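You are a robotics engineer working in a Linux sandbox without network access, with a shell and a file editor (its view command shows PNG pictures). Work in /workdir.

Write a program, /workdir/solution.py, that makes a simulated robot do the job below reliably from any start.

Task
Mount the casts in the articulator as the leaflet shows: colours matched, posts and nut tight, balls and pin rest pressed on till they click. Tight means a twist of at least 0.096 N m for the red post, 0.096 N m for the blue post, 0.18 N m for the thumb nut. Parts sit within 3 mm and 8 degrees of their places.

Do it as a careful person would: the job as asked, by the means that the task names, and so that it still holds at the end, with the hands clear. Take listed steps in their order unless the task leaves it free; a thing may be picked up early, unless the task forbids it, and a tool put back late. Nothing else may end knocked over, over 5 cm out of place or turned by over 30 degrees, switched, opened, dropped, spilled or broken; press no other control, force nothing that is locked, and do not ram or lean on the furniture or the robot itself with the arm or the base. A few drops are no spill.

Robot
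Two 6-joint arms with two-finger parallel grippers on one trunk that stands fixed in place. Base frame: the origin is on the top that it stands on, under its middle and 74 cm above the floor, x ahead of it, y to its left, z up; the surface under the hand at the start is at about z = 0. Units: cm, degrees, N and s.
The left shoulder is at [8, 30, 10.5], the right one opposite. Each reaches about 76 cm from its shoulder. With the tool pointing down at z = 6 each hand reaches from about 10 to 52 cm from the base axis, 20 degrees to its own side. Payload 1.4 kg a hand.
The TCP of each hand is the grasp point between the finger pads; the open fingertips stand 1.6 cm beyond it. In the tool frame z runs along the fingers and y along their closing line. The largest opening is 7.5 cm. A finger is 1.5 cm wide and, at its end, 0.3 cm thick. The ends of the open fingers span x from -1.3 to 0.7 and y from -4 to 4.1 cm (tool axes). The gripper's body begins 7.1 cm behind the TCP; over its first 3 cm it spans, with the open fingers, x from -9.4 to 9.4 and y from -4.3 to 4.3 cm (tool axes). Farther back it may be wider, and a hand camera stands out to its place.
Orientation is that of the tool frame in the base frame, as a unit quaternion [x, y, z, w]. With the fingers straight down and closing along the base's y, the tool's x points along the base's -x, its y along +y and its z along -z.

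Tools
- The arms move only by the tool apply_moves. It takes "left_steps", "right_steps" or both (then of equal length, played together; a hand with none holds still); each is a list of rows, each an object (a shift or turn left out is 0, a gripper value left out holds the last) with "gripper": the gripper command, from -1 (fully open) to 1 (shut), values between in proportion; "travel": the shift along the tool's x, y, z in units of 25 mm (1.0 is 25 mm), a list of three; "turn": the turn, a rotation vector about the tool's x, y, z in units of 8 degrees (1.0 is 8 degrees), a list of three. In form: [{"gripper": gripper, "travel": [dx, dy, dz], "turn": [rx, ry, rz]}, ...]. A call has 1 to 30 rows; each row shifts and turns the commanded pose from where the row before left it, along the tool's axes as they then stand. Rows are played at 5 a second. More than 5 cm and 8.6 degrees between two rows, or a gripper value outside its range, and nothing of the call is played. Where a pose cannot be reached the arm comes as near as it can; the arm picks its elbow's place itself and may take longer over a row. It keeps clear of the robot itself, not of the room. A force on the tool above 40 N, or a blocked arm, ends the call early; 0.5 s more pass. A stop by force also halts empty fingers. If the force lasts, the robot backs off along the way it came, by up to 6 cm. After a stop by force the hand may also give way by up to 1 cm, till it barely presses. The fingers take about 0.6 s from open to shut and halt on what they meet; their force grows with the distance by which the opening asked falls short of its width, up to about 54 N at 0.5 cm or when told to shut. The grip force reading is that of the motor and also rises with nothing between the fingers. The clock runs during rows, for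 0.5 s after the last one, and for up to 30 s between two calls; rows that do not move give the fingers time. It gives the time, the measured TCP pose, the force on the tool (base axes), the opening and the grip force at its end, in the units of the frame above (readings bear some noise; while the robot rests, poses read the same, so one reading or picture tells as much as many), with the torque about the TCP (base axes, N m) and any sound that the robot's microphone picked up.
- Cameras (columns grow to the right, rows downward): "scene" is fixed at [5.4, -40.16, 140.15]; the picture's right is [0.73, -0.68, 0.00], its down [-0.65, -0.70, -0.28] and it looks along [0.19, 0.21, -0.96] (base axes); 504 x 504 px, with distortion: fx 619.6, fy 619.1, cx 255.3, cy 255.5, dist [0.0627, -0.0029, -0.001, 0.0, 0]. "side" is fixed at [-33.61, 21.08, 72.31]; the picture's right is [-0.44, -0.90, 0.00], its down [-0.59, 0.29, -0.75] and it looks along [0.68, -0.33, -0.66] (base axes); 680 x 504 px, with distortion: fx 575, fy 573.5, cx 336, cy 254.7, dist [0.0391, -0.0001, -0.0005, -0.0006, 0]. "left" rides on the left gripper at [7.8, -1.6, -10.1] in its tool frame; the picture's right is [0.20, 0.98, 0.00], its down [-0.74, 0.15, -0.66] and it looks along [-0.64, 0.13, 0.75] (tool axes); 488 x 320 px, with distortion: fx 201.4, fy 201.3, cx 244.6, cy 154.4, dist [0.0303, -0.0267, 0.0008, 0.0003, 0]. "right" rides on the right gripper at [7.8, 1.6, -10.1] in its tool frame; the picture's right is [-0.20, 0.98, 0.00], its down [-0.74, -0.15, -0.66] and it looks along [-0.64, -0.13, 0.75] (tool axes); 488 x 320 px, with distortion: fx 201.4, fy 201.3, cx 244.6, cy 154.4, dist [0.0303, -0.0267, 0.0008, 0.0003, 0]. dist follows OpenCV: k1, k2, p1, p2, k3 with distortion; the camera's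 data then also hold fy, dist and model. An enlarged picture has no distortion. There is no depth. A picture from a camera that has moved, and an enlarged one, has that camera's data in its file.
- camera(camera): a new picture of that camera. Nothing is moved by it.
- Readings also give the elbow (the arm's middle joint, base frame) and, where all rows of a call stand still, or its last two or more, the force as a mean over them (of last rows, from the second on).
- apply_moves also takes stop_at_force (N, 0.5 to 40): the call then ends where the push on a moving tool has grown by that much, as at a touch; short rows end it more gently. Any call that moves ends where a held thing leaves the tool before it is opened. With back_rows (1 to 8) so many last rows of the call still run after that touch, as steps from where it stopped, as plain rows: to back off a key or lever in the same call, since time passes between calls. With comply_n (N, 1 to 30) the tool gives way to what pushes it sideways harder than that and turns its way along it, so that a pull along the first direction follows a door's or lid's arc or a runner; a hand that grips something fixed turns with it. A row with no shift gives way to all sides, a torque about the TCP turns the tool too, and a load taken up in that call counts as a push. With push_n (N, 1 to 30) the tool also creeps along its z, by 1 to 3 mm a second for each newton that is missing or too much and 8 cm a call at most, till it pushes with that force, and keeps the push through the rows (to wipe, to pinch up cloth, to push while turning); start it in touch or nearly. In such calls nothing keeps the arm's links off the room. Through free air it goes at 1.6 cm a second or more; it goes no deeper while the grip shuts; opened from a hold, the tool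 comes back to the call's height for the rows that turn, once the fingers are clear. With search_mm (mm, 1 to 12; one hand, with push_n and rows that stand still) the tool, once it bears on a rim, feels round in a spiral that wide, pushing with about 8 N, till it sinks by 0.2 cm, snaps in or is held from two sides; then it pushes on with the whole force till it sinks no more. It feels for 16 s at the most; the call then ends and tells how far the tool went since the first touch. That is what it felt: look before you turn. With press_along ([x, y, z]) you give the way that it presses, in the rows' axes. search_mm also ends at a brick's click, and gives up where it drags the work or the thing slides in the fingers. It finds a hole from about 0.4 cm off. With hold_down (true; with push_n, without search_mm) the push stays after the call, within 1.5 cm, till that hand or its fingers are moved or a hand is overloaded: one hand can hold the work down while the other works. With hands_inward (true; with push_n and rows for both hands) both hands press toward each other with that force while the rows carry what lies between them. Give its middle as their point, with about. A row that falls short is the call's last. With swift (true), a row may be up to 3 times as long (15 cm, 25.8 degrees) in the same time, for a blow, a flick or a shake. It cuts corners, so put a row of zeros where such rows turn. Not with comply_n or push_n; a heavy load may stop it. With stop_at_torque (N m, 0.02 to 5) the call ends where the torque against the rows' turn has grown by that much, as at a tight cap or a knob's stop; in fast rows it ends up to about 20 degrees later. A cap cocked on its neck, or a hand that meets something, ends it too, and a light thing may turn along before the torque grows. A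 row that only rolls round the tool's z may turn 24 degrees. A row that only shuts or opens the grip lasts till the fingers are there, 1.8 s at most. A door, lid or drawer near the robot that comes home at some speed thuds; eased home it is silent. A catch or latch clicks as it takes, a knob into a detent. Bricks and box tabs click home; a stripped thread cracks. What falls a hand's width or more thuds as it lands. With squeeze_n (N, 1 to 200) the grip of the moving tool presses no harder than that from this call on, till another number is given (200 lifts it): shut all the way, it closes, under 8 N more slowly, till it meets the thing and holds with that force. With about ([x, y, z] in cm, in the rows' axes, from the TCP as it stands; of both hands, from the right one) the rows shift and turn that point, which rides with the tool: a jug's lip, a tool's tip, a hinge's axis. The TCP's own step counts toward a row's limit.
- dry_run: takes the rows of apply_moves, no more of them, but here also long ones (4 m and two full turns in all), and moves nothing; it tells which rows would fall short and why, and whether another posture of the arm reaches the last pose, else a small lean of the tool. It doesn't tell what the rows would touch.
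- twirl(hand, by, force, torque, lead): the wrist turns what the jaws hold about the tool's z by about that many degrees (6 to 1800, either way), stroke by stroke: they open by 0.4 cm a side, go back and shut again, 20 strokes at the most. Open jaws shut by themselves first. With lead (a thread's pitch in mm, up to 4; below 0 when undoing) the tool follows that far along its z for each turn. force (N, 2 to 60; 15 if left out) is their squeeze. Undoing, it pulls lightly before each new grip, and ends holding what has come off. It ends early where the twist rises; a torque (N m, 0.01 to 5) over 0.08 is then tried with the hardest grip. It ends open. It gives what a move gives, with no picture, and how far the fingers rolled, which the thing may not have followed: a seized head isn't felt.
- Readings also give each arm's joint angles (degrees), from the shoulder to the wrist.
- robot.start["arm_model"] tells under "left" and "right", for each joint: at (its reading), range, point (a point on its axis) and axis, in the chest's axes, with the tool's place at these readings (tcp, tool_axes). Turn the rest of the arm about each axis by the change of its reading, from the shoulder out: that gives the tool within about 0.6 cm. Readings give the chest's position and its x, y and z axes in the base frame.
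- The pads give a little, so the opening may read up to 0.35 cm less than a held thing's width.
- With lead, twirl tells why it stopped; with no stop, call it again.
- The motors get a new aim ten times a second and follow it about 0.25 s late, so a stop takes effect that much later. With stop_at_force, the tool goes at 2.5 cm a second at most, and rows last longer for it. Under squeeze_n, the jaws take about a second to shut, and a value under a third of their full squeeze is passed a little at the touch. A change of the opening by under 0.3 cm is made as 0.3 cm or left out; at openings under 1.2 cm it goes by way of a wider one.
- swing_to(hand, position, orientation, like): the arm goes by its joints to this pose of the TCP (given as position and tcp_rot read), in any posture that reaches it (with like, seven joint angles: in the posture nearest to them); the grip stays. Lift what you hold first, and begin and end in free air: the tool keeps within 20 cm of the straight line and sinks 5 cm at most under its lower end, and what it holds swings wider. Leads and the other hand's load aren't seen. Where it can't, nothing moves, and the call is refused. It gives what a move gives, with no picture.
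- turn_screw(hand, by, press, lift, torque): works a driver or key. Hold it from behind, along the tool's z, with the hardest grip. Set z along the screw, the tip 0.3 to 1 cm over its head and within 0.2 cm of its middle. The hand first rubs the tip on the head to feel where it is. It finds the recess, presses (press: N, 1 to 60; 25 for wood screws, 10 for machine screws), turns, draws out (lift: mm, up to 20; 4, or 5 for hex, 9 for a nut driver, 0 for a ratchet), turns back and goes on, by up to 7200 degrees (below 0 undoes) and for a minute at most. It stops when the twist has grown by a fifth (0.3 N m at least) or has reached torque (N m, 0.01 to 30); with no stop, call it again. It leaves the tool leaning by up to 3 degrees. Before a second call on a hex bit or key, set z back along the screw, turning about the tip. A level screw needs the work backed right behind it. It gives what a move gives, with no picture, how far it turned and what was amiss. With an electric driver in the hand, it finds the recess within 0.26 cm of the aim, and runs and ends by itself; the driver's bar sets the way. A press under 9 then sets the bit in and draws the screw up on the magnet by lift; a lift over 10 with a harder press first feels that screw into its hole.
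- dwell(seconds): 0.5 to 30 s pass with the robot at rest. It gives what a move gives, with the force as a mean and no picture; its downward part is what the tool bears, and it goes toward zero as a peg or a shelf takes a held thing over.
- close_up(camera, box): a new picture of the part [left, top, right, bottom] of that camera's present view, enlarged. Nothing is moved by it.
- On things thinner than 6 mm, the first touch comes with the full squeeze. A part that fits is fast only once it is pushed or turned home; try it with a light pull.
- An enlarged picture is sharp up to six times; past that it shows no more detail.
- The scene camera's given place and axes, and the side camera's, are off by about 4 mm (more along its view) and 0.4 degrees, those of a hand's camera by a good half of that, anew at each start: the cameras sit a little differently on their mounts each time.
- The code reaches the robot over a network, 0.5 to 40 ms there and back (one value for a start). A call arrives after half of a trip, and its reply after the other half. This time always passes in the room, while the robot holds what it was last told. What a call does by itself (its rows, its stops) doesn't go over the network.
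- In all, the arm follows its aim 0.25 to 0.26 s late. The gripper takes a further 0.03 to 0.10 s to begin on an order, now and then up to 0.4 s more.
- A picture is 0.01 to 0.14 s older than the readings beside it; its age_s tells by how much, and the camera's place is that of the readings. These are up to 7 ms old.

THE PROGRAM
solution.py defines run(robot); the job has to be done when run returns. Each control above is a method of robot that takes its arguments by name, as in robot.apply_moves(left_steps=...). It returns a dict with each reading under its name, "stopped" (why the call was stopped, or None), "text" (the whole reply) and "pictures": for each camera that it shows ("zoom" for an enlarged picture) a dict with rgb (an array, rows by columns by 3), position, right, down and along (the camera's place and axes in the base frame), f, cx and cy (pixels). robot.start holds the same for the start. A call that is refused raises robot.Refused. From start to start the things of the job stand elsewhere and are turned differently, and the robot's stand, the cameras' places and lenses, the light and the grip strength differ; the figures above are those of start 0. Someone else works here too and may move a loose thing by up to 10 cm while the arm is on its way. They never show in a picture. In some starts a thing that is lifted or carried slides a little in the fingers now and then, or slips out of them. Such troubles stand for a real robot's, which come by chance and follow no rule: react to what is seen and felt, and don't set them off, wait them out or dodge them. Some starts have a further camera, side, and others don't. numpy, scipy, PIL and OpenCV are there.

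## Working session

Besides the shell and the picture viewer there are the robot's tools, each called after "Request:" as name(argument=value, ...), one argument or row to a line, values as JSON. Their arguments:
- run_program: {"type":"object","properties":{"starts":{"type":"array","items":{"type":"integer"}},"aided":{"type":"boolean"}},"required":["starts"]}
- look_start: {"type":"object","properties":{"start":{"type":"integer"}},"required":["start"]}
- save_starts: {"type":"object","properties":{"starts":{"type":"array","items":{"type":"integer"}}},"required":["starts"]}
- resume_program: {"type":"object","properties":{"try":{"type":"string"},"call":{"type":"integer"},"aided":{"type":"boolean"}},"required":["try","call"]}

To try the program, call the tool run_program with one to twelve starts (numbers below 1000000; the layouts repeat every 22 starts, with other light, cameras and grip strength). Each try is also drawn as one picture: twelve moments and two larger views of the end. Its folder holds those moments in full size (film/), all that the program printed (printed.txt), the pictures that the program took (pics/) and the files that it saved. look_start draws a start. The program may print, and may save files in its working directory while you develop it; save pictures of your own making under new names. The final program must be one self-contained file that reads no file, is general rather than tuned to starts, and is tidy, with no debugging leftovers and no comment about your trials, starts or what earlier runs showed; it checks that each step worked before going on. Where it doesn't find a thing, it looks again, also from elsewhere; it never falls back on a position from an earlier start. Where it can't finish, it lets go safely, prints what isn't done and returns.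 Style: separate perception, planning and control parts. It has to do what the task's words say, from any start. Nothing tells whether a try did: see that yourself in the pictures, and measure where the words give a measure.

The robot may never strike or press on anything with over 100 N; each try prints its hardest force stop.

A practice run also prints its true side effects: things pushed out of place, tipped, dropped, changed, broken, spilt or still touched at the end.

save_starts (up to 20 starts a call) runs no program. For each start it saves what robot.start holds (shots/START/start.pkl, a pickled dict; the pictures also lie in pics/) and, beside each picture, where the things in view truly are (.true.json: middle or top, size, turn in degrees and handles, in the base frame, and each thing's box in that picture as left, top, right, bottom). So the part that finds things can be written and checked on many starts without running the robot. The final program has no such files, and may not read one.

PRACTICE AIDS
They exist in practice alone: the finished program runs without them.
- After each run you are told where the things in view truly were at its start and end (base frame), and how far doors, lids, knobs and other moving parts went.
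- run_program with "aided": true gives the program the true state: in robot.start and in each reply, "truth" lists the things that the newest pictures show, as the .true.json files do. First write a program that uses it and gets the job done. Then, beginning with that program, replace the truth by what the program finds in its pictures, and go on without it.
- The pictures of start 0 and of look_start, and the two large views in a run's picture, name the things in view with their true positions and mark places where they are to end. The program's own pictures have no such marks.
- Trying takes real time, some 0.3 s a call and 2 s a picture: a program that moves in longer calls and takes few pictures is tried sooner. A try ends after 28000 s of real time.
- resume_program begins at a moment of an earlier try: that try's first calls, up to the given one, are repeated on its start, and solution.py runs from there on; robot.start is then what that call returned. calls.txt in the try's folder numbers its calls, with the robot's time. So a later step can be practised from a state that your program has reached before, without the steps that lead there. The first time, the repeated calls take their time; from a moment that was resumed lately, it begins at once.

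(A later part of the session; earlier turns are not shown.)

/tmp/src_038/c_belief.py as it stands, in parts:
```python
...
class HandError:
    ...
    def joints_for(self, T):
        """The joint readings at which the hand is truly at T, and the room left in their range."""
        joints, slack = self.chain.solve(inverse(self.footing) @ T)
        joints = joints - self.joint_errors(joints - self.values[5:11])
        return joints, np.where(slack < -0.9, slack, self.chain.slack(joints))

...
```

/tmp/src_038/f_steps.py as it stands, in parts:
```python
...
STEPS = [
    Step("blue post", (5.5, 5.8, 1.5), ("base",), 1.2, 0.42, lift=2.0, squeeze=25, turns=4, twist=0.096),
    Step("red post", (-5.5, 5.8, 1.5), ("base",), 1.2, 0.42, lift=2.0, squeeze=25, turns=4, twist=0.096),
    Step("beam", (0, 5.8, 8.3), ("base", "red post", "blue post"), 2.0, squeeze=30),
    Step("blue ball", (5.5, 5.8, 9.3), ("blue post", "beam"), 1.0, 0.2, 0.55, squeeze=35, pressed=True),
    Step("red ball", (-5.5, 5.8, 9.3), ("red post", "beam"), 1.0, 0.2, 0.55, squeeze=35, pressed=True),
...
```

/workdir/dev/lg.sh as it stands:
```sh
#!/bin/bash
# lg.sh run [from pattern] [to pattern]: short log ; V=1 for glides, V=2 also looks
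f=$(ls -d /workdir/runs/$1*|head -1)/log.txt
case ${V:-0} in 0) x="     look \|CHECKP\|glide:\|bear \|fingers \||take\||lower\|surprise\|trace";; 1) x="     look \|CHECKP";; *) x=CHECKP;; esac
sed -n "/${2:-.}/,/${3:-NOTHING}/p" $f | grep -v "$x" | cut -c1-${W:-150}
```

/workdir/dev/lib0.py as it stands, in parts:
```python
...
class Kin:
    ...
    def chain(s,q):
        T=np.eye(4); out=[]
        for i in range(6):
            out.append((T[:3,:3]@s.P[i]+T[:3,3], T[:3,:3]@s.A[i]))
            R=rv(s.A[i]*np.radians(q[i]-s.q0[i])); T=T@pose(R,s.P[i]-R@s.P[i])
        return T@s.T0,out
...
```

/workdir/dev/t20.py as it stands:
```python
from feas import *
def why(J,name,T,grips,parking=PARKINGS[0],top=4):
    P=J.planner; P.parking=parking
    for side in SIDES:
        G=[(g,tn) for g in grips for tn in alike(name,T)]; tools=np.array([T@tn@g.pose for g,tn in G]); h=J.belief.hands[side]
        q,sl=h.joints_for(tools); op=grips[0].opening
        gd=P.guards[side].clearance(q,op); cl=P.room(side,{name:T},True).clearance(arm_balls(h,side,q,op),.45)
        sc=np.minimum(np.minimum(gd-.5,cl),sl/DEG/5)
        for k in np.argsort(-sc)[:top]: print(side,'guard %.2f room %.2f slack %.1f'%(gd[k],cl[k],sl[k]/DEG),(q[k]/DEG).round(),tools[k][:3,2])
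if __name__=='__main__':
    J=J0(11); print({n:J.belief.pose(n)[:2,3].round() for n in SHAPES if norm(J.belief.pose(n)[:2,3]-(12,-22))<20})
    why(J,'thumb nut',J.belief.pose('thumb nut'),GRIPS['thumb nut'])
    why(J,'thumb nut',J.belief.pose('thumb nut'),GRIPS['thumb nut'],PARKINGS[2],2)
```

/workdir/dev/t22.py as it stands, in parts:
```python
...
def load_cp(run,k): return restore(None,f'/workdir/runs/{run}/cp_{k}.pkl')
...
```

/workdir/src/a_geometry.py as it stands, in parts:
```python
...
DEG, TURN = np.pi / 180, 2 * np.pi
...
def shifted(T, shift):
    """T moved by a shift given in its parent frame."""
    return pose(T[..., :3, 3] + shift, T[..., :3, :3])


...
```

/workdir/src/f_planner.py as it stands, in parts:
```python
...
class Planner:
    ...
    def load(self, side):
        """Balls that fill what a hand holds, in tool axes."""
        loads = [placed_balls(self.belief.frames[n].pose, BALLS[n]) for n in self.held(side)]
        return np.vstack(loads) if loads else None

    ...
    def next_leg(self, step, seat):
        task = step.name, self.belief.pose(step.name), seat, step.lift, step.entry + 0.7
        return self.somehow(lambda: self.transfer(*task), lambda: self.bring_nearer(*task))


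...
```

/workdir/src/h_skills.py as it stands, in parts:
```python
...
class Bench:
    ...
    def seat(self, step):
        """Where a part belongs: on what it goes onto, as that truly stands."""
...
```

```bash
cd /workdir && V=1 W=230 dev/lg.sh 045_start180 "DONE blue ball" "^.353 " | head -40; echo; V=1 W=200 dev/lg.sh 045_start180 "^.1[0-9] " "^.60 " | head -30; cat src/d_kinematics.py
```

```text
[328 490s] DONE blue ball cpu 73 00:33
[328 490s]    = blue ball: true xy [-0.03 -0.05] z [9.3, 11.9] yaw -25 tilt 0 | belief [0.02 0.03 0.01] yaw 153.6 tilt 0.1
[328 490s] do red ball
[329 490s]    plan leg(right grip(tilt 70) [31.91 18.06  9.3 ] c5.9 last) -14.999999999999998
[330 493s] ||take right red ball grip(tilt 70)
[338 502s]   truth red ball [27.7, -1.9, 0.9] yaw -95.0 tilt 90 [0.0, 1.8] belief [27.75 -2.06  0.89] yaw -94.7 tilt 90.0
[339 503s]    fingers 1.74 34.5 {'squeeze_n': 35}
[341 504s]    in hand [-0.28  0.   -0.12 -0.34  0.11 -0.56]
[341 504s] |||lower right red ball .
[343 509s] |||||TROUBLE in glide : the right arm does not reach there @ ['glide', '_postures']
[343 509s] |recover red ball the right arm does not reach there
[344 510s]    astray 0.30 3.39 3.9
[346 511s] |||lower right red ball .
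[348 513s] |||||TROUBLE in glide : the right arm does not reach there @ ['glide', '_postures']
[348 513s] |recover red ball the right arm does not reach there
[349 514s]    astray 0.26 3.39 5.6
[351 515s] |||lower right red ball .

[10 0s]      surprise wax bite as scene sees it 33
[10 0s]      surprise wax bite as scene sees it 33
[10 0s]      surprise wax bite as scene sees it 33
[10 0s]      surprise wax bite as scene sees it 33
[10 0s]      surprise wax bite as scene sees it 33
[10 0s]      surprise wax bite as scene sees it 33
[10 0s]      surprise wax bite as scene sees it 33
[10 0s]      surprise wax bite as scene sees it 32
[16 0s]      surprise blue ball as scene sees it 60
[16 0s]    search scene 16 lost ['wax box', 'putty tub']
[20 37s] |find [wax box, putty tub]
[22 37s]       at truth putty tub shows 0.11 score 0.57 top [  0.55  22.1  -36.86   5.16]
[22 37s]    search scene 2 lost ['wax box', 'putty tub']
[22 37s] do blue post
[23 37s] ||calibrate right
[25 45s]    fingers seen m0.65 [  7.69   1.82 -10.23]
[26 45s] |||TROUBLE in calibrate : the base is not where it was @ ['calibrate']
[26 45s] |recover blue post the base is not where it was
[27 50s]    astray 34.09 -0.70 0.3
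[28 50s]    fingers 7.5 0.1 {}
[29 52s] ||find [base]
[30 52s]       at truth base shows 0.76 score 0.93 top [ 0.93 27.59 25.06  3.05]
[31 52s]    search scene 1 lost []
[32 52s] ||calibrate right
[34 56s]    fingers seen m0.67 [  7.68   1.82 -10.26]
[37 59s]    fingers seen m0.67 [  7.69   1.82 -10.25]
[40 64s]    fingers seen m0.71 [  7.73   1.81 -10.23]
[41 64s]    cal [ 1.7   0.46 -0.46] [-0.39 -0.63 -0.02 -0.05  0.21  3.09 -0.59 -6.87] mount [  7.73   1.83 -10.23]
[42 70s] ||calibrate left
[44 72s]    fingers seen m0.69 [  7.7   -1.53 -10.15]
# ======================================================================================
# Planning: the arms' kinematics and room
# ======================================================================================

JOINTS = [0, 1, 3, 4, 5, 6]
DOWN = np.diag([-1.0, 1.0, -1.0])
FULL_OPENING = 7.5


def angle_about(axis, a, b):
    """The turn about an axis that takes direction a towards direction b."""
    return np.arctan2(np.cross(a, b) @ axis, (a * b).sum(-1) - (a @ axis) * (b @ axis))


class Chain:
    """One arm as the robot describes it: six turning joints, the middle three parallel."""

    def __init__(self, model, chest):
        self.rest = np.array(model["at"])[JOINTS] * DEG
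        self.limits = np.array(model["range"])[JOINTS] * DEG
        self.points = np.array(model["point"])[JOINTS] + chest
        self.axes = unit(np.array(model["axis"])[JOINTS])
        self.tool = pose(np.array(model["tcp"]) + chest, rot(rotvec(np.array(model["tool_axes"]).T)))
        self.wrist = self.points[5] + self.axes[5] * ((self.points[4] - self.points[5]) @ self.axes[5])
        self.foot = self.points[0] * (1, 1, 0)
        self.weights = {1: (12.4, self.points[1:3].mean(0)), 2: (8.5, self.points[2:4].mean(0)), 3: (4.6, self.points[4]),
                        4: (3.5, self.wrist), 5: (7.0, point(self.tool, (-3.5, 0, -9)))}

    def links(self, q):
        """How each link has moved from the rest posture: six poses for each posture."""
        out, T = [], np.eye(4)
        for j in range(6):
            R = rot((q[..., j, None] - self.rest[j]) * self.axes[j])
            T = T @ pose(self.points[j] - R @ self.points[j], R)
            out.append(T)
        return out

    def forward(self, q):
        return self.links(q)[5] @ self.tool

    def rates(self, q, at=(0, 0, 0)):
        """How fast a point of the tool shifts and turns (base axes) with each joint."""
        links = self.links(q)
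        place = point(links[5] @ self.tool, at)
        axes = [L[..., :3, :3] @ a for L, a in zip(links, self.axes)]
        return np.stack([np.concatenate([np.cross(a, place - point(L, p)), a], -1)
                         for L, a, p in zip(links, axes, self.points)], -1)

    def torques(self, q):
        """About what torque (N m) the links' weights put on each joint."""
        links, moment, total, out = self.links(q), 0.0, 0.0, np.zeros(q.shape)
        for j in range(5, 0, -1):
            weight, centre = self.weights[j]
            moment, total = moment + weight * point(links[j], centre), total + weight
            lever, axis = moment - total * point(links[j], self.points[j]), links[j][..., :3, :3] @ self.axes[j]
            out[..., j] = (lever[..., 0] * axis[..., 1] - lever[..., 1] * axis[..., 0]) / 100
        return out

    def slack(self, q):
        return np.minimum(q - self.limits[:, 0], self.limits[:, 1] - q).min(-1)

    def within(self, q, margin=0.3 * DEG):
        return np.clip(q, self.limits[:, 0] + margin, self.limits[:, 1] - margin)

    def solve(self, T):
        """Joint angles (elbow up) for tool poses, and how far they stay inside their range."""
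        single = T.ndim == 2
        G = T.reshape(-1, 4, 4) @ inverse(self.tool)
        (a1, a2, a3, a4, a5, a6), (p1, p2, p3, p4) = self.axes, self.points[:4]
        ahead = np.cross(a2, Z)
        wrist = point(G, self.wrist) - p1
        side = np.arcsin(np.clip((self.wrist - p1) @ a2 / (norm(wrist[:, :2]) + 1e-9), -1, 1))
        t1 = angle_about(a1, ahead, wrist) - side * a1[2]
        back = rot(-t1[:, None] * a1)
        R = back @ G[:, :3, :3]
        roll_axis = R @ a6
        lean = np.cross(a5, a6) @ a2
        t5 = np.sign(lean) * (np.arcsin(np.clip(roll_axis @ a2, -1, 1)) - np.arcsin(a6 @ a2))
        R5 = rot(t5[:, None] * a5)
        pitch = angle_about(a2, R5 @ a6, roll_axis)
        R4 = rot(pitch[:, None] * a2)
        t6 = angle_about(a6, a5, np.swapaxes(R4 @ R5, 1, 2) @ R @ a5)
        reach = (back @ wrist[..., None])[..., 0] + p1 - R4 @ (self.wrist - p4) - p2
        upper, fore = (v - np.multiply.outer(v @ a2, a2) for v in (p3 - p2, p4 - p3))
        span = norm(reach - np.outer(reach @ a2, a2))
        cosine = (span ** 2 - upper @ upper - fore @ fore) / (2 * norm(upper) * norm(fore))
        bend = np.arccos(np.clip(cosine, -1, 1)) - angle_about(a2, upper, fore)
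        t2 = angle_about(a2, upper + rot(bend[:, None] * a2) @ fore, reach)
        turns = np.stack([t1, t2, bend * (a3 @ a2), (pitch - t2 - bend) * (a4 @ a2), t5, t6], -1)
        q = wrap(turns + self.rest)
        slack = np.where(np.abs(cosine) < 1, self.slack(q), -np.abs(cosine))
        return (q[0], slack[0]) if single else (q, slack)
```

```bash
cd /workdir && V=1 W=200 dev/lg.sh 045_start196 | grep -v "at truth [^u]" | head -70
```

```text
[0 0s] survey
[6 0s]       confirm scene upper arm MISSED off 0.5 score 0.66 ['best 0.65(array([0.54, 0.74], dtype=float32), np.float64(0.640044137214621))']
[9 0s]       confirm scene beam FALSE off 15.5 score 0.81 ['best 0.81(array([0.65, 0.99], dtype=float32), np.float64(0.7615580421762729))', 'row 0.81 m0.58 l43', 'row 0.77 m0.52 l44']
[15 0s]       confirm scene green plate MISSED off 0.4 score 0.89 ['best 0.76(array([0.4 , 0.89], dtype=float32), np.float64(0.7110601487417281))']
[21 0s]    search scene 16 lost ['green plate', 'pin rest', 'upper arm']
[25 41s] |find [green plate, pin rest, upper arm]
[26 41s]       at truth upper arm shows 0.88 score 0.72 top [ 0.69 13.64 56.52  3.85]
[31 41s]    search scene 3 lost ['upper arm']
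[32 41s]       at truth upper arm shows 0.88 score 0.73 top [ 0.69 58.28 18.53  5.57]
[33 41s]       confirm scene upper arm MISSED off 0.5 score 0.69 ['best 0.72(array([0.7 , 0.45], dtype=float32), np.float64(0.5728209655887136))']
[35 41s]    search scene 1 lost ['upper arm']
[38 56s]       at truth upper arm shows 0.88 score 0.74 top [  0.7  -12.    25.18   1.93]
[41 56s]    search scene 1 lost ['upper arm']
[43 63s]       at truth upper arm shows 0.88 score 0.73 top [ 0.69 58.28 18.53  5.57]
[44 63s]       confirm scene upper arm MISSED off 0.5 score 0.69 ['best 0.73(array([0.7 , 0.45], dtype=float32), np.float64(0.5731491528761883))']
[46 63s]    search scene 1 lost ['upper arm']
[49 72s]       at truth upper arm shows 0.88 score 0.74 top [ 0.7  91.53  6.18  4.86]
[52 72s]       confirm scene upper arm MISSED off 0.5 score 0.69 ['best 0.72(array([0.7 , 0.43], dtype=float32), np.float64(0.5637454855411003))']
[52 72s]    search scene 1 lost ['upper arm']
[53 79s] |||calibrate right
[55 81s]    fingers seen m0.72 [ 7.87  1.96 -9.93]
[58 84s]    fingers seen m0.64 [ 7.87  1.99 -9.91]
[61 89s]    fingers seen m0.68 [ 7.88  2.01 -9.9 ]
[62 89s]    cal [-0.23 -0.24 -0.02] [-0.21 -0.51  0.04 -0.19 -0.05 -1.98  0.76  2.46] mount [ 7.91  2.03 -9.88]
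[63 91s]    look down on [16. 20.  0.] right
[64 91s]       at truth upper arm shows 0.70 score 0.67 top [ 0.66 12.69 45.13  1.93]
[66 91s]       confirm right upper arm MISSED off 1.4 score 0.65 ['best 0.65(array([0.51, 0.56], dtype=float32), np.float64(0.5326890909733871))']
[67 91s]    search right 1 lost ['upper arm']
[68 97s] |||calibrate left
[70 100s]    fingers seen m0.66 [  7.7   -1.47 -10.1 ]
[73 103s]    fingers seen m0.64 [  7.7   -1.45 -10.11]
[76 107s]    fingers seen m0.70 [  7.69  -1.45 -10.13]
[77 107s]    cal [ 1.31 -0.01 -0.28] [-0.36 -0.34  0.28 -0.28  0.23  1.39 -1.52 -1.58] mount [  7.71  -1.45 -10.13]
[78 109s]    look down on [60. 20.  0.] left
[79 109s]       at truth upper arm shows 0.83 score 0.46 top None
[79 109s]    search left 1 lost ['upper arm']
[81 117s]    look down on [ 0. -4.  0.] right
[82 117s]       at truth upper arm shows 0.56 score 0.62 top [ 0.65  3.2  32.78  4.66]
[85 117s]    search right 1 lost ['upper arm']
[86 123s]    look down on [ 48. -20.   0.] right
[87 123s]       at truth upper arm shows 0.68 score 0.67 top [ 0.59 78.23 49.87  5.57]
[87 123s]    search right 1 lost ['upper arm']
[89 130s]    look down on [88.  8.  0.] left
[90 130s]       at truth upper arm shows 0.00 score 0.40 top None
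[90 130s]    search left 1 lost ['upper arm']
[91 135s]    look down on [  4. -44.   0.] left
[92 135s]       at truth upper arm shows 0.00 score 0.40 top [  0.85   9.85 -65.05   3.65]
[95 135s]    search left 1 lost ['upper arm']
[96 142s]    look down on [64. 60.  0.] left
[97 142s]       at truth upper arm shows 0.00 score 0.40 top None
[97 142s]    search left 1 lost ['upper arm']
[99 147s]    look down on [ 64. -16.   0.] right
[100 147s]       at truth upper arm shows 0.72 score 0.35 top [  0.54  42.14 -28.01   1.62]
[100 147s]    search right 1 lost ['upper arm']
[101 152s]    look down on [-8. 20.  0.] right
[102 152s]       at truth upper arm shows 0.68 score 0.68 top [ 0.68 14.59 47.03  1.82]
[105 152s]    search right 1 lost ['upper arm']
[106 160s]     > apply_moves {'stopped': 'stopped in row 23 (right hand): the arm was blocked; the commanded pose is now the measured one', 'the right forearm leant on something, up to 41 N': '', 'sto
[106 160s] |||back_out .
[107 161s]     > apply_moves {'stops so far': 1}
[107 161s] |||TROUBLE in look_down_on : the right arm touched something @ ['look_down_on', 'go', 'travel', 'command', 'call']
[108 162s]     > swing_to {'stops so far': 1}
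[109 164s]     > apply_moves {'stops so far': 1}
[110 166s]     > apply_moves {'stops so far': 1}
[110 166s]    look down on [36. 12.  0.] left
[111 166s]       at truth upper arm shows 0.57 score 0.56 top [  0.69  30.74 -23.26   3.24]
[114 166s]    search left 1 lost ['upper arm']
[115 172s]     > apply_moves {'stops so far': 1}
[115 172s]    look down on [84. 36.  0.] left
[116 172s]       at truth upper arm shows 0.00 score 0.40 top None
```

```bash
cd /workdir && ls runs/045_start196/pics | head -30; cat dev/pics.py; sed -n 100,112p runs/045_start196/calls.txt | cut -c1-250
```

```text
000_left.json
000_left.png
000_right.json
000_right.png
000_scene.json
000_scene.png
000_side.json
000_side.png
001_zoom.json
001_zoom.png
002_zoom.json
002_zoom.png
003_zoom.json
003_zoom.png
004_zoom.json
004_zoom.png
006_zoom.json
006_zoom.png
007_zoom.json
007_zoom.png
008_zoom.json
008_zoom.png
009_zoom.json
009_zoom.png
011_zoom.json
011_zoom.png
012_zoom.json
012_zoom.png
013_zoom.json
013_zoom.png
"""pics.py run lo-hi [cols] [scene|hand] : raw pictures of a run -> pics/m1.png"""
import sys,glob,json,cv2,numpy as np
sys.path.insert(0,'/workdir/dev')
from rect import tile,out
ims=[]
for run,spec in zip(sys.argv[1].split('+'),sys.argv[2].split('+')):
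  for f in sorted(glob.glob(f'/workdir/runs/{run}/pics/*_zoom.png'),key=lambda f:int(f.split('/')[-1].split('_')[0])):
    n=int(f.split('/')[-1].split('_')[0]); j=json.load(open(f[:-3]+'json')); scene=j['position'][2]>75
    if any(int((a.split('-')*2)[0])<=n<=int((a.split('-')*2)[1]) for a in spec.split(',')) and (len(sys.argv)<5 or (sys.argv[4]=='scene')==scene):
        im=cv2.imread(f); cols=int(sys.argv[3]); w=1600//cols; im=cv2.resize(im,(w,int(im.shape[0]*w/im.shape[1])),interpolation=cv2.INTER_AREA)
        cv2.putText(im,str(n),(4,16),0,.55,(255,0,255),2); ims.append(im)
print(len(ims)); out(tile(ims[:16],cols))
100 147.5 s close_up
101 152.1 s apply_moves
102 152.1 s close_up
103 153.5 s close_up
104 153.8 s close_up
105 154.2 s close_up
106 159.7 s apply_moves
107 161.4 s apply_moves
108 162.2 s swing_to
109 163.9 s apply_moves
110 166.3 s apply_moves
111 166.3 s close_up
112 168.4 s close_up
```

View /workdir/runs/045_start196/film.png

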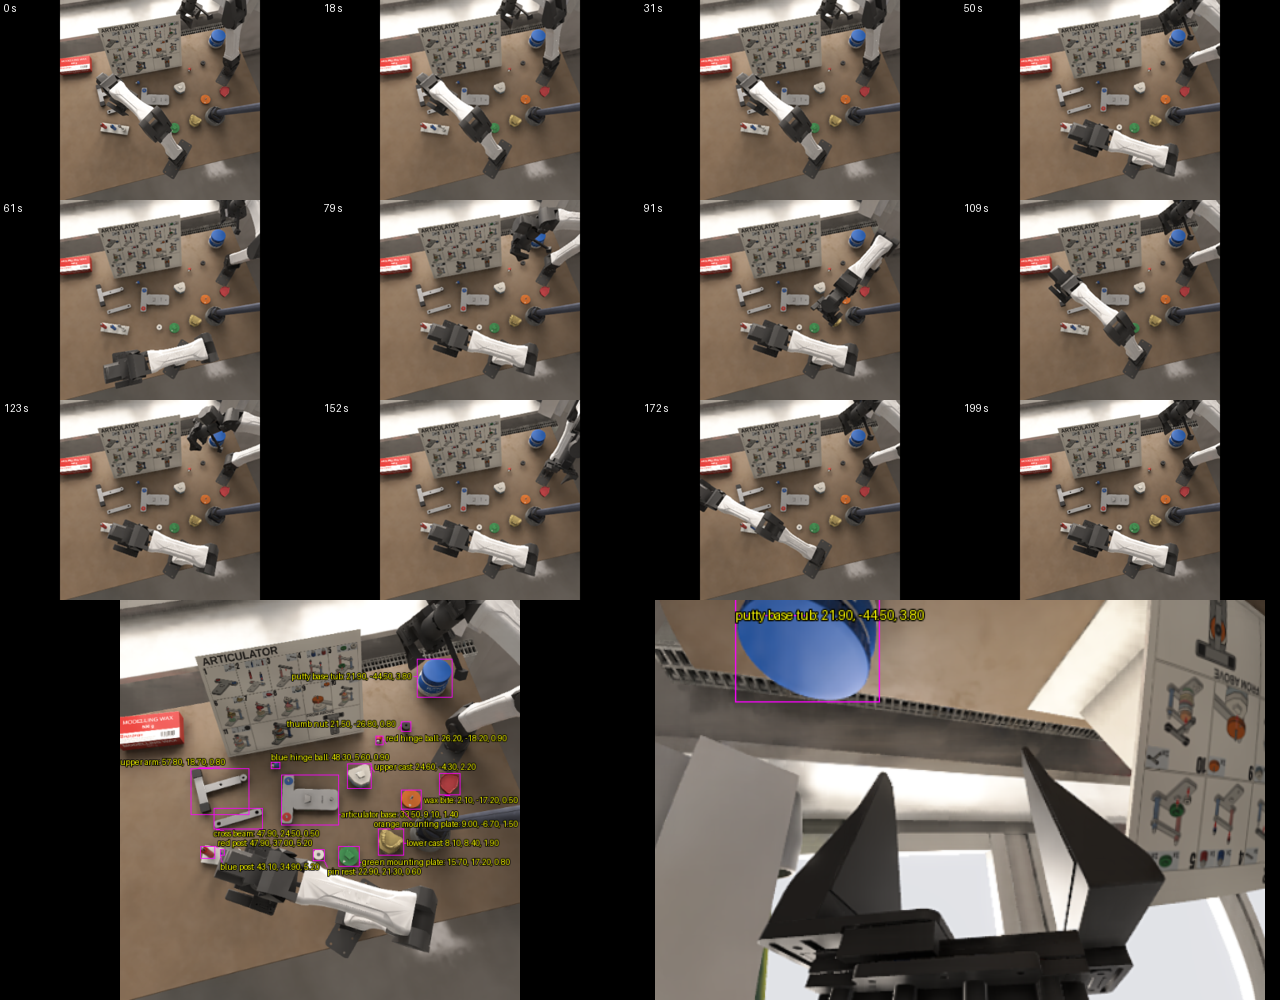

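```bash
cd /workdir && cat dev/spy.py | head -90; ls runs/045_start196 runs/045_start196/film; cat src/e_room.py
```

```text
# ---- dev harness
import pickle, time, os, json, sys, types
np.set_printoptions(precision=2,suppress=True,linewidth=200)
LONG={'base':'articulator base','beam':'cross beam','green plate':'green mounting plate','orange plate':'orange mounting plate','red ball':'red hinge ball','blue ball':'blue hinge ball','board':'parts board','putty tub':'putty base tub'}
SHORT={v:k for k,v in LONG.items()}
U6=np.r_[1,1,1,DEG,DEG,DEG]
class Spy:
    n=0; t=0; truth={}; pics=0
    def __init__(s,robot): s.__dict__['r']=robot; s.__dict__['start']=robot.start; s.__dict__['Refused']=robot.Refused; Spy.note(robot.start)
    def proxy(s,start): s.__dict__['start']=start; return s
    @staticmethod
    def note(r):
        Spy.t=r.get('time_s',Spy.t)
        for t in r.get('truth') or []: Spy.truth[SHORT.get(t['name'],t['name'])]=t
    def __getattr__(s,name):
        def f(**k):
            Spy.n+=1; r=getattr(s.r,name)(**k); Spy.note(r)
            extra={a:b for a,b in r.items() if not(a.startswith(('left_','right_','chest')) or a in('text','pictures','time_s','truth') or 'joints allow' in a or b is None)}
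            if extra and name not in('camera','close_up'): log('    >',name,extra)
            return r
        return f
def log(*a):
    with open('log.txt','a') as f: print(f'[{Spy.n} {Spy.t:.0f}s]',*a,file=f)
def truth_pose(n,t=None):
    t=t or Spy.truth[n]; R=rot(t['yaw']*DEG*Z)
    if t['tilt']>45: R=R@rot(90*DEG*Y)
    return pose(np.array(t['centre'])-R@SHAPES[n].centre,R)
def overlay(pic,items,others=(),up=2):
    im=cv2.resize(pic.rgb[:,:,::-1].astype(np.uint8),None,fx=up,fy=up,interpolation=cv2.INTER_CUBIC)
    for k,(s,T) in enumerate(items):
        o=visible_outline(pic,s,T,items[:k]+items[k+1:]+list(others))
        for p,r in zip(o.pixels,o.rim): cv2.circle(im,tuple(np.round(((p+.5)*up-.5)*16).astype(int)),9,(0,255,0) if r else (0,255,255),-1,cv2.LINE_AA,4)
    return im
_study=Eyes.study
def study(self,picture,camera,names):
    _reg(); os.makedirs('looks',exist_ok=True); b=self.belief; fr=camera+' camera'
    state=pickle.dumps((b,self.openings,self.viewpoints)); before={n:b.relative(n,fr)[0] for n in b.frames if n in SHAPES}
    t=time.process_time(); fits=_study(self,picture,camera,names); t=time.process_time()-t
    log(f'    look {camera[0]}',' | '.join(f"{n} m{f.match:.2f} l{f.length:.0f} d{norm(point(f.pose,SHAPES[n].centre)-point(before[n],SHAPES[n].centre)):.2f}" for n,f in fits.items() if n in names or n=='base'))
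    back=inverse(b.pose(fr))
    cv2.imwrite(f'looks/{Spy.n:04d}.png',picture.rgb[:,:,::-1].astype(np.uint8))
    pickle.dump(dict(state=state,camera=camera,names=names,fits=fits,focal=picture.focal,centre=picture.centre,read=picture.read_pose,truth=dict(Spy.truth),hands=self.arms_in(camera),after={n:back@b.pose(n) for n in before}),open(f'looks/{Spy.n:04d}.pkl','wb'))
    return fits
Eyes.study=study
def _reg():
    m=types.ModuleType('sol'); m.__dict__.update(globals()); sys.modules['sol']=m
    for v in list(globals().values()):
        if isinstance(v,type) and v.__module__ in(__name__,'sol'): v.__module__='sol'
class Pk(pickle.Pickler):
    def persistent_id(s,o): return 'robot' if isinstance(o,Spy) else None
def checkpoint(job,tag):
    _reg()
    for l in job.bench.eyes.lenses.values(): l._gradients={}
    Pk(open(f'cp_{tag}.pkl','wb')).dump((job,Spy.n,Spy.truth)); log('CHECKPOINT',tag,'call',Spy.n)
def restore(robot,path):
    _reg()
    u=type('U',(pickle.Unpickler,),{'persistent_load':lambda s,p:robot})(open(path,'rb'))
    job,Spy.n,Spy.truth=u.load(); return job
def seed_from_truth(job,start):
    import glob
    for f in glob.glob(f'/workdir/shots/{start}/pics/*.true.json'):
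        for t in json.load(open(f))['things']: Spy.truth.setdefault(SHORT.get(t['name'],t['name']),t)
    a,b=(np.array(Spy.truth[n]['centre']) for n in('red post','blue post'))
    Spy.truth.setdefault('board',dict(centre=[b[0],b[1],2.1],yaw=np.arctan2(*(b-a)[1::-1])/DEG,tilt=0))
    for n,T in pickle.load(open('/workdir/dev/scenery.pkl','rb'))[start%22].items():
        if n in SCENERY and n not in Spy.truth: job.belief.put(n,None,T,spread(.1,.1))
    for n,t in Spy.truth.items():
        if n=='leaflet': job.belief.put(n,None,flat_pose(*t['centre'][:2],t['yaw']*DEG)@pose((0,-1.9,0))@stances(n)[0],spread(.1,.1))
        elif n in SHAPES:
            T=truth_pose(n); T[2,3]={'red post':.8,'blue post':.8,'incisal pin':1.2}.get(n,.9 if t['tilt']>45 else 0)
            A=adjoint(inverse(pose((0,0,0),T[:3,:3])))
            job.belief.put(n,None,T,A@spread((.2,.2,.01),(.1,.1,0 if n in ROUND_PARTS and t['tilt']<45 else 1.5))@A.T+(spread(0,(2,2,0)) if n=='incisal pin' else 0))
        else: job.planner.obstacles.append((flat_pose(*t['centre'][:2],t['yaw']*DEG,t['centre'][2]),np.array(t['size'])/2+1,0))
def fresh(robot,path,done):
    """a new Bench from the truth kept in a checkpoint; the first `done` steps are mounted"""
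    restore(robot,path); J=Bench(robot.proxy(start_of(start_number()))); seed_from_truth(J,start_number())
    for s in STEPS[:done]: J.belief.put(s.name,'base',pose(s.seat),spread(.05,(.5,.5,.5*(s.name not in ROUND_PARTS))))
    for a in J.arms.values(): a.call('dwell',seconds=.5); a.lose_aim()
    return J
def start_of(n): return pickle.load(open(f'/workdir/shots/{n}/start.pkl','rb'))
def start_number():
    n=int(os.getcwd().split('start')[-1].split('_')[0]); return {6:50,7:51}.get(n%22,n%22)
def errs(job,*names):
    for n in names:
        t=Spy.truth[n]; T=job.belief.pose(n)
        log('  truth',n,t['centre'],'yaw',t['yaw'],'tilt',t['tilt'],t.get('foot_top_z'),'belief',point(T,SHAPES[n].centre),'yaw %.1f tilt %.1f'%(yaw_of(T)/DEG,np.arccos(min(1,T[2,2]))/DEG))
def state(arm,tag=''):
    r=arm.reading; s=arm.side
    log(' ',tag,'pos',arm.pose[:3,3],'aim-read',arm.aim[:3,3]-reading_pose(r,s)[:3,3],'F',arm.force,'T',r[s+'_wrist_torque'],'w',arm.opening,'gf',r[s+'_gripper_force'],'q',(arm.hand.joints/DEG).round(0))
_reg()
runs/045_start196:
calls.txt
film
film.png
log.txt
looks
pics
printed.txt
solution.py

runs/045_start196/film:
00_0s.png
01_18s.png
02_31s.png
03_50s.png
04_61s.png
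05_79s.png
06_91s.png
07_109s.png
08_123s.png
09_152s.png
10_172s.png
11_199s.png
def _finger_balls():
    """Balls (x, y outward from the pad, z, radius) that fill one finger, in tool axes."""
    balls = []
    for z, left, thick in ((1.42, -0.7, 0.3), (1.0, -1.1, 0.42), (0.5, -1.55, 0.56), (0.0, -2.0, 0.7),
                           (-0.7, -2.7, 0.95), (-1.5, -3.7, 1.25), (-2.4, -5.2, 1.7), (-3.4, -7.0, 2.2),
                           (-4.7, -9.4, 2.4)):
        r = thick / 2
        count = int(min(5, np.ceil((0.55 - left) / (2.2 * r)) + 1))
        balls += [(x, r, z, r) for x in np.linspace(left + r, 0.55 - r, count)]
    return np.array(balls)


FINGER_BALLS = _finger_balls()
LINK_BALLS = 16


def hand_balls(opening, camera_side):
    """Balls (x, y, z, radius) that fill the hand with its camera, in tool axes."""
    fingers = [(FINGER_BALLS + (0, opening / 2, 0, 0)) * (1, side, 1, 1) for side in (1, -1)]
    body = [(x, y, -6.7, 1.5) for x in (-8.0, -5.6, -3.2, -0.7) for y in (-3.0, -1.0, 1.0, 3.0)]
    body += [(-4.56, 0, z, 3.4) for z in (-10.0, -13.0, -16.0)] + [(-8.0, 0, -9.7, 2.2)]
    body += [(x, camera_side * (x + 2) / 6.5, -11.7, 0.9) for x in (0.0, 2.0, 4.0, 6.0)]
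    body += [(8.6, camera_side * 1.75, -11.0, 2.4)]
    return np.vstack(fingers + [body])


@functools.cache
def link_balls(chain):
    """Balls that fill the arm's links at the rest posture: (link, balls) pairs."""
    _, shoulder, elbow, pitch, yaw, _ = chain.points
    upward = unit(np.cross(pitch - elbow, chain.axes[1]))
    knee = elbow + 4.5 * upward + 4 * unit(pitch - elbow)

    def row(a, b, count, radius):
        return np.c_[np.linspace(a, b, count), np.full(count, radius)]

    return [(1, row(shoulder + 0.3 * (elbow - shoulder), elbow, 5, 4.6)),
            (2, row(knee, pitch, 7, 4.3)),
            (3, np.vstack([row((pitch + yaw) / 2, yaw, 2, 4.6), [(*yaw - 2 * chain.axes[4], 4.3)]])),
            (4, row(chain.wrist, chain.wrist, 1, 3.8))]


def placed_balls(T, balls):
    centres = carry(T, balls[..., :3])
    return np.concatenate([centres, np.broadcast_to(balls[..., 3:], centres.shape[:-1] + (1,))], -1)


def arm_balls(hand, side, joints, opening, load=None):
    """Balls that fill an arm, its hand and its load (balls in tool axes), for one or many postures."""
    links = hand.footing @ np.array(hand.chain.links(joints + hand.joint_errors(hand.joints)))
    tool = links[5] @ hand.chain.tool
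    balls = [placed_balls(links[k], b) for k, b in link_balls(hand.chain)]
    balls.append(placed_balls(tool, hand_balls(opening, 1 if side == "right" else -1)))
    return np.concatenate(balls + ([] if load is None else [placed_balls(tool, load)]), -2)


class Room:
    """The table top and upright boxes with rounded corners that an arm has to keep clear of."""

    def __init__(self, boxes):
        poses, self.halves, self.rounding = (np.array(column, np.float32) for column in zip(*boxes))
        self.frames, self.centres = inverse(poses).astype(np.float32), poses[:, :3, 3]
        self.sizes = norm(self.halves)

    def clearance(self, balls, table=0.0, most=5.0):
        """The least free space, up to most, around each set of balls (n x m x 4)."""
        centres, radii = balls[..., :3].astype(np.float32), balls[..., 3].astype(np.float32)
        least = np.minimum((centres[..., 2] - radii).min(-1) + table, most)
        low, high = (centres - radii[..., None]).min(1), (centres + radii[..., None]).max(1)
        away = norm(np.maximum(np.maximum(low[:, None] - self.centres, self.centres - high[:, None]), 0))
        for k, near in enumerate((away - self.sizes < most).T):
            if not near.any():
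                continue
            over = np.abs(centres[near] @ self.frames[k, :3, :3].T + self.frames[k, :3, 3]) - self.halves[k]
            dx, dy = over[..., 0] + self.rounding[k], over[..., 1] + self.rounding[k]
            flat = np.hypot(np.maximum(dx, 0), np.maximum(dy, 0)) + np.minimum(np.maximum(dx, dy), 0)
            flat -= self.rounding[k]
            tall = over[..., 2]
            distance = np.hypot(np.maximum(flat, 0), np.maximum(tall, 0)) + np.minimum(np.maximum(flat, tall), 0)
            least[near] = np.minimum(least[near], (distance - radii[near]).min(-1))
        return least


class Guard:
    """Tells how far postures stay from those in which the robot halts an arm near its own body, or it has touched."""
    FINGER = np.array([(0.1, 0, 0.6, 0.6), (0.1, 0.8, -2.9, 0.8), (-3.5, -0.5, -3.6, 2.2),
                       (-0.2, 1.6, -6.2, 1.2), (-4.4, 0.8, -6.8, 1.9), (-8, 1.2, -6.2, 1.5)])
    HAND = np.array([(8.6, 1.9, -11.3, 1.3), (7.1, 1.9, -10.3, 1.4), (-7.3, 1.8, -7.3, 2.2), (-7.3, -1.8, -7.3, 2.2),
                     (-4.6, 0, -9.5, 3.7), (-4.6, 0, -14.5, 3), (-4.6, 0, -17.5, 3)])

    def __init__(self, chain, side):
        self.chain, self.hand = chain, self.HAND * (1, 1 if side == "right" else -1, 1, 1)
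        feet = [(pose(chain.foot * (1, side, 1)), (1.7, 8.8, 4.4), 0.1) for side in (1, -1)]
        self.fixed = Room(feet + [(pose(), (1.9, 1.9, 7.2), 1.9), (MAST_POSE @ pose(40 * Z), (0.1, 0.1, 40), 0.1)])
        _, shoulder, elbow, pitch, yaw, _ = chain.points
        self.shoulder = np.array([(*shoulder, 5.0), (*chain.foot[:2], shoulder[2], 4.8)])
        self.upper = np.c_[shoulder + np.outer((0.15, 0.3, 0.45, 0.6), elbow - shoulder), (4.9, 3.9, 4.1, 3.0)]
        self.wrist = np.array([(*pitch, 4.3), (*yaw, 3.7)])
        self.halts, self.touches = [], []

    def note_halt(self, joints, opening):
        """Take in that the robot halted the arm in this posture."""
        free = self.clearance(joints[None], opening)[0]
        if free < 2:
            self.halts.append((joints, free + 0.3))

    def clearance(self, joints, opening):
        links = self.chain.links(joints)
        fingers = [(self.FINGER + (0, opening / 2, 0, 0)) * (1, side, 1, 1) for side in (1, -1)]
        hand = placed_balls(links[5] @ self.chain.tool, np.vstack([self.hand, *fingers]))
        arm = np.hstack([placed_balls(links[0], self.shoulder), placed_balls(links[1], self.upper)])[:, None]
        apart = norm(hand[:, :, None, :3] - arm[..., :3]) - hand[:, :, None, 3] - arm[..., 3]
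        fixed = self.fixed.clearance(np.hstack([hand, placed_balls(links[3], self.wrist)]), np.inf, 8.0) - 2.5
        errors = [np.maximum(error - 0.12 * norm((joints - at) * JOINT_WEIGHTS), 0) for at, error in self.halts]
        touches = [norm((joints - at) * JOINT_WEIGHTS) - 3 for at in self.touches]
        return np.min([np.minimum(apart.min((1, 2)), fixed) - sum(errors), *touches], 0)


JOINT_WEIGHTS = np.array([40.0, 40.0, 35.0, 25.0, 20.0, 14.0])


def joint_way(a, b, step=1.5):
    count = int(np.ceil(norm((b - a) * JOINT_WEIGHTS) / step)) + 1
    return np.linspace(a, b, max(count, 2))


def find_route(start, goal, clearance, draw, margin):
    """Postures that lead from start to goal and keep a margin, except close to their ends."""
    ends = np.array([start, goal])
    at_ends = np.minimum(clearance(ends) - 0.15, margin)

    def free(a, b):
        way = joint_way(a, b)
        away = norm((way[:, None] - ends) * JOINT_WEIGHTS)
        needed = np.minimum((at_ends + 0.1 * away).min(1), margin)
        return all((clearance(way[s]) >= needed[s]).all() for s in (np.s_[len(way) // 2 % 4::4], np.s_[:]))

    if free(start, goal):
        return [start, goal]
    random = np.random.default_rng(0)
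    trees = [([start], [None]), ([goal], [None])]

    def grow(tree, aim, longest):
        nodes, parents = tree
        distances = norm((np.array(nodes) - aim) * JOINT_WEIGHTS)
        k = int(distances.argmin())
        new = nodes[k] + (aim - nodes[k]) * min(1, longest / (distances[k] + 1e-9))
        if not free(nodes[k], new):
            return None
        nodes.append(new)
        parents.append(k)
        return new

    def branch(tree):
        k, out = len(tree[0]) - 1, []
        while k is not None:
            out.append(tree[0][k])
            k = tree[1][k]
        return out

    for turn, aim in enumerate(draw(random)):
        new = grow(trees[turn % 2], aim, random.uniform(6, 30))
        if new is not None and grow(trees[1 - turn % 2], new, np.inf) is not None:
            route = branch(trees[0])[::-1] + branch(trees[1])[1:]
            break
    else:
        return None
    for _ in range(2):
        dense = [route[0]] + [q for a, b in zip(route, route[1:]) for q in joint_way(a, b, 8)[1:]]
        route, k = [dense[0]], 0
        while k < len(dense) - 1:
            k = next((j for j in range(len(dense) - 1, k + 1, -1) if free(dense[k], dense[j])), k + 1)
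            route.append(dense[k])
        route = route[::-1]
    return route
```

```bash
cd /workdir && for n in $(ls runs/045_start196/pics/*.json | sed 's/.*\///' | sort -n | tail -22); do python3 -c "
import json,sys
j=json.load(open('runs/045_start196/pics/$n')); print('$n',j['position'],j['along'])"; done; grep -a "106 160s" runs/045_start196/log.txt | cut -c1-700; python3 -c "
import cv2,numpy as np
a=cv2.imread('runs/045_start196/pics/000_side.png'); b=cv2.imread('runs/045_start196/film/09_152s.png'); c=cv2.imread('runs/045_start196/film/11_199s.png'); print(a.shape,b.shape)
cv2.imwrite('pics/m1.png',np.hstack([cv2.resize(x,(int(x.shape[1]*504/x.shape[0]),504)) for x in (a,b,c)]))"
```

```text
122_zoom.json [19.13, -25.53, 19.86] [0.9898, 0.1407, -0.019]
125_zoom.json [4.91, -25.58, 27.8] [-0.0268, 0.9832, -0.1805]
126_zoom.json [4.9, -25.57, 27.8] [-0.0277, 0.9829, -0.1818]
127_zoom.json [4.9, -25.57, 27.8] [-0.0277, 0.9829, -0.1818]
128_zoom.json [4.9, -25.57, 27.8] [-0.0277, 0.9829, -0.1818]
135_zoom.json [23.64, 16.52, 26.32] [0.7558, -0.2476, -0.6061]
136_zoom.json [23.64, 16.53, 26.33] [0.7565, -0.2476, -0.6053]
137_zoom.json [23.64, 16.53, 26.33] [0.7565, -0.2476, -0.6053]
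138_zoom.json [23.64, 16.53, 26.33] [0.7565, -0.2476, -0.6052]
141_zoom.json [57.49, 32.74, 12.57] [0.9656, 0.2538, 0.0566]
144_zoom.json [6.19, -3.65, 20.87] [0.1291, 0.975, -0.1811]
145_zoom.json [6.2, -3.65, 20.88] [0.1282, 0.9751, -0.1811]
147_zoom.json [6.2, -3.65, 20.88] [0.1282, 0.9751, -0.1811]
148_zoom.json [6.2, -3.65, 20.88] [0.1282, 0.9751, -0.181]
150_zoom.json [27.19, -18.62, 25.8] [0.8789, 0.3116, -0.3612]
151_zoom.json [27.19, -18.61, 25.81] [0.8791, 0.3114, -0.3609]
152_zoom.json [27.19, -18.61, 25.81] [0.8791, 0.3114, -0.3608]
154_zoom.json [29.22, -19.07, 27.66] [0.9395, 0.2857, -0.1891]
158_zoom.json [16.73, 33.43, 26.26] [0.6312, 0.4854, -0.605]
159_zoom.json [16.74, 33.42, 26.26] [0.6313, 0.4857, -0.6047]
160_zoom.json [16.74, 33.42, 26.26] [0.6313, 0.4857, -0.6047]
161_zoom.json [16.74, 33.42, 26.26] [0.6313, 0.4857, -0.6047]
[106 160s]     > apply_moves {'stopped': 'stopped in row 23 (right hand): the arm was blocked; the commanded pose is now the measured one', 'the right forearm leant on something, up to 41 N': '', 'stops so far': 1, 'stopped in row 23 (right hand)': 'the arm was blocked; the commanded pose is now the measured one'}
[106 160s] |||back_out .
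(504, 680, 3) (400, 640, 3)
```

View /workdir/pics/m1.png

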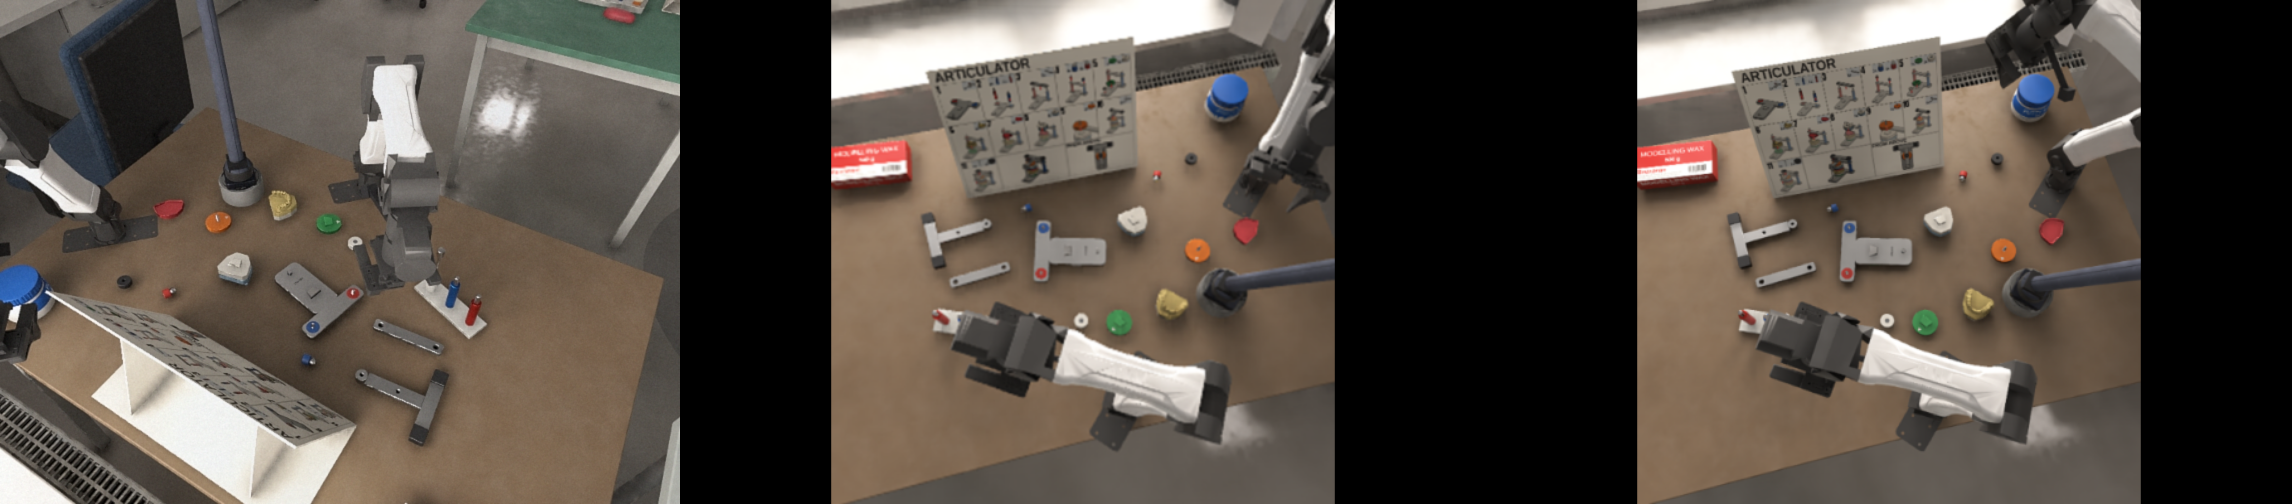

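```bash
cd /workdir
cat dev/t22.py; cat > dev/t61.py <<'EOF'
from t22 import *
job=load_cp('045_start180',4); B=job.bench; P=B.planner; step=STEPS[4]
leg=P.next_leg(step,B.seat(step)); print(leg.side,leg.cost,P.caution,P.parking/DEG)
hand=B.belief.hands[leg.side]; T=leg.goal@leg.grip.pose
for h in (0,1,1.7,2.5,3.5):
    q,s=hand.joints_for(shifted(T,h*Z)); print(h,q/DEG,s/DEG)
print(hand.chain.limits/DEG)
for d in ((.3,0,0),(-.3,0,0),(0,.3,0),(0,-.3,0)):
    q,s=hand.joints_for(shifted(T,np.add(d,1.7*Z))); print(d,q/DEG,s/DEG)
EOF
cd dev && python3 t61.py
```

```text
from t20 import *
class NoRobot: start=None
def load_cp(run,k): return restore(None,f'/workdir/runs/{run}/cp_{k}.pkl')
if __name__=='__main__':
    job=load_cp('035_start4',11); J=job.bench; b=J.belief
    for n in ('upper arm','leaflet'): T=b.pose(n); print(n,T[:3,3],yaw_of(T)/DEG)
    print([ (t['name'],t['centre'],t['yaw'],t['size']) for t in Spy.truth.values() if t['name']=='leaflet'])
    why(J,'upper arm',b.pose('upper arm'),GRIPS['upper arm']+OFF_CENTRE_GRIPS['upper arm'])
    s=STEPS[11]; print('seat'); why(J,'upper arm',J.seat(s),GRIPS['upper arm'])
    for side in SIDES: print(side,J.planner.grip_costs(side,'upper arm',GRIPS['upper arm'],J.seat(s),s.entry+.7)[0])
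right 5.889335145911401 0.6 [-15. -22. 106.  75.  90.   0.]
0 [43.12 68.95 33.04 79.68 19.69 91.06] 8.319779617015836
1 [43.11 69.28 30.11 82.31 19.69 91.02] 5.68648906579214
1.7 [43.1  69.78 27.53 84.43 19.69 90.99] 3.5710518489311522
2.5 [43.09 70.86 23.55 87.36 19.7  90.96] 0.6373468610070167
3.5 [43.07 74.78 13.31 93.71 19.7  90.92] -57.51371659843315
[[-148.  173.]
 [ -88.  118.]
 [   2.  175.]
 [ -88.   88.]
 [   2.  178.]
 [-118.  118.]]
(0.3, 0, 0) [42.87 73.24 20.61 88.53 19.72 90.31] -0.5265895687984694
(-0.3, 0, 0) [43.33 67.48 32.05 81.54 19.67 91.68] 6.455309244771398
(0, 0.3, 0) [43.34 70.9  25.27 84.87 19.67 91.72] 3.1307718682893713
(0, -0.3, 0) [42.85 68.82 29.45 84.16 19.72 90.25] 3.841984065485545
```

```bash
cd /workdir && python3 dev/t60.py 040,045 "" | grep -v ball | awk '{k=""; for(i=4;i<=NF;i++){ if($i=="tilt") break; k=k" "$i}; for(j=i;j<=NF;j++) if($j=="pecks"){p=$(j+1)}; a[k]=a[k]" "p"("$(i+1)")"} END{for(k in a) print k":"a[k]}' | sort; python3 dev/t60.py 040,045 "" | grep -v ball | awk '{for(j=1;j<=NF;j++) if($j=="pecks" && $(j+1)>3) print}'
```

```text
 beam: 1(0) 1(0) 1(0) 1(0) 2(0) 1(-10) 1(-10) 1(-10) 1(0) 1(0) 1(-10) 1(-10) 1(0) 1(0) 1(0) 1(0) 1(0)
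 blue post: 1(0) 1(0) 1(0) 1(0) 1(0) 1(0) 1(0) 1(0) 1(-20) 1(0) 1(0) 1(0) 1(-20) 1(0) 1(0) 1(0) 1(0) 1(0)
 green plate: 1(-20) 1(10) 1(10) 1(10) 1(20) 1(20) 16(30) 16(30) 1(20) 2(-20) 1(-20) 1(-20) 1(-20) 1(10) 1(20) 1(20)
 incisal pin: 1(-30) 1(-30) 1(-30) 1(-30) 1(-25) 1(-35) 1(-35) 1(-30) 1(-35) 1(-30) 1(-30) 1(-30) 1(-25)
 lower cast: 2(10) 1(-20) 1(-40) 2(-40) 1(30) 2(30) 1(0) 2(10) 2(-20) 1(-20) 1(-20) 1(-20) 1(-40) 1(30)
 orange plate: 1(0) 1(0) 1(0) 1(0) 1(0) 1(-10) 1(-10) 1(0) 1(10) 1(0) 1(0) 1(0) 1(-10)
 pin rest: 1(0) 1(0) 1(0) 1(0) 1(30) 1(0) 1(-40) 2(-50) 1(0) 2(0) 16(0) 6(0) 1(20) 1(0) 1(-30) 2(30)
 red post: 1(0) 1(0) 1(0) 1(0) 1(0) 1(0) 1(0) 1(0) 1(-10) 1(0) 1(0) 1(0) 1(-20) 1(-10) 1(0) 1(0) 1(0) 1(0)
 thumb nut: 1(-40) 1(30) 1(-10) 1(-10) 1(0) 1(-20) 1(-20) 1(-10) 1(-20) 1(-10) 2(20) 1(-10) 1(0)
 upper arm: 1(0) 1(-20) 1(-20) 1(-20) 1(-20) 1(-40) 1(20) 1(-30) 1(10) 1(-30) 1(-10) 1(-30) 1(-20)
 upper cast: 1(-10) 1(-10) 1(0) 1(0) 1(0) 1(-10) 1(0) 1(-10) 1(-10) 1(-10) 1(-10) 1(0) 1(0)
 wax bite: 1(-10) 1(-10) 16(-50) 1(-30) 1(-30) 2(10) 3(-10) 1(10) 1(-30) 1(0) 1(-30) 1(-30) 16(-10) 5(-10) 1(-30) 1(10)
040_start13 583 l wax bite tilt -50 pecks 16 BAD off [0.03 0.22] tilt 0 0.4
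040_start21 406 l green plate tilt 30 pecks 16 BAD off [0.03 0.01] tilt 0 0.1
040_start21 668 l green plate tilt 30 pecks 16 BAD off [-0.03 -0.05] tilt 1 0.1
045_start181 734 l pin rest tilt 0 pecks 16 BAD off [-0.32  0.08] tilt 1 0.3
045_start181 875 l pin rest tilt 0 pecks 6  off [-0.2   0.14] tilt 17 0.2
045_start187 533 l wax bite tilt -10 pecks 16 BAD off [ 0.08 -0.15] tilt 1 0.2
045_start187 668 l wax bite tilt -10 pecks 5  off [ 0.06 -0.33] tilt 8 0.2
```

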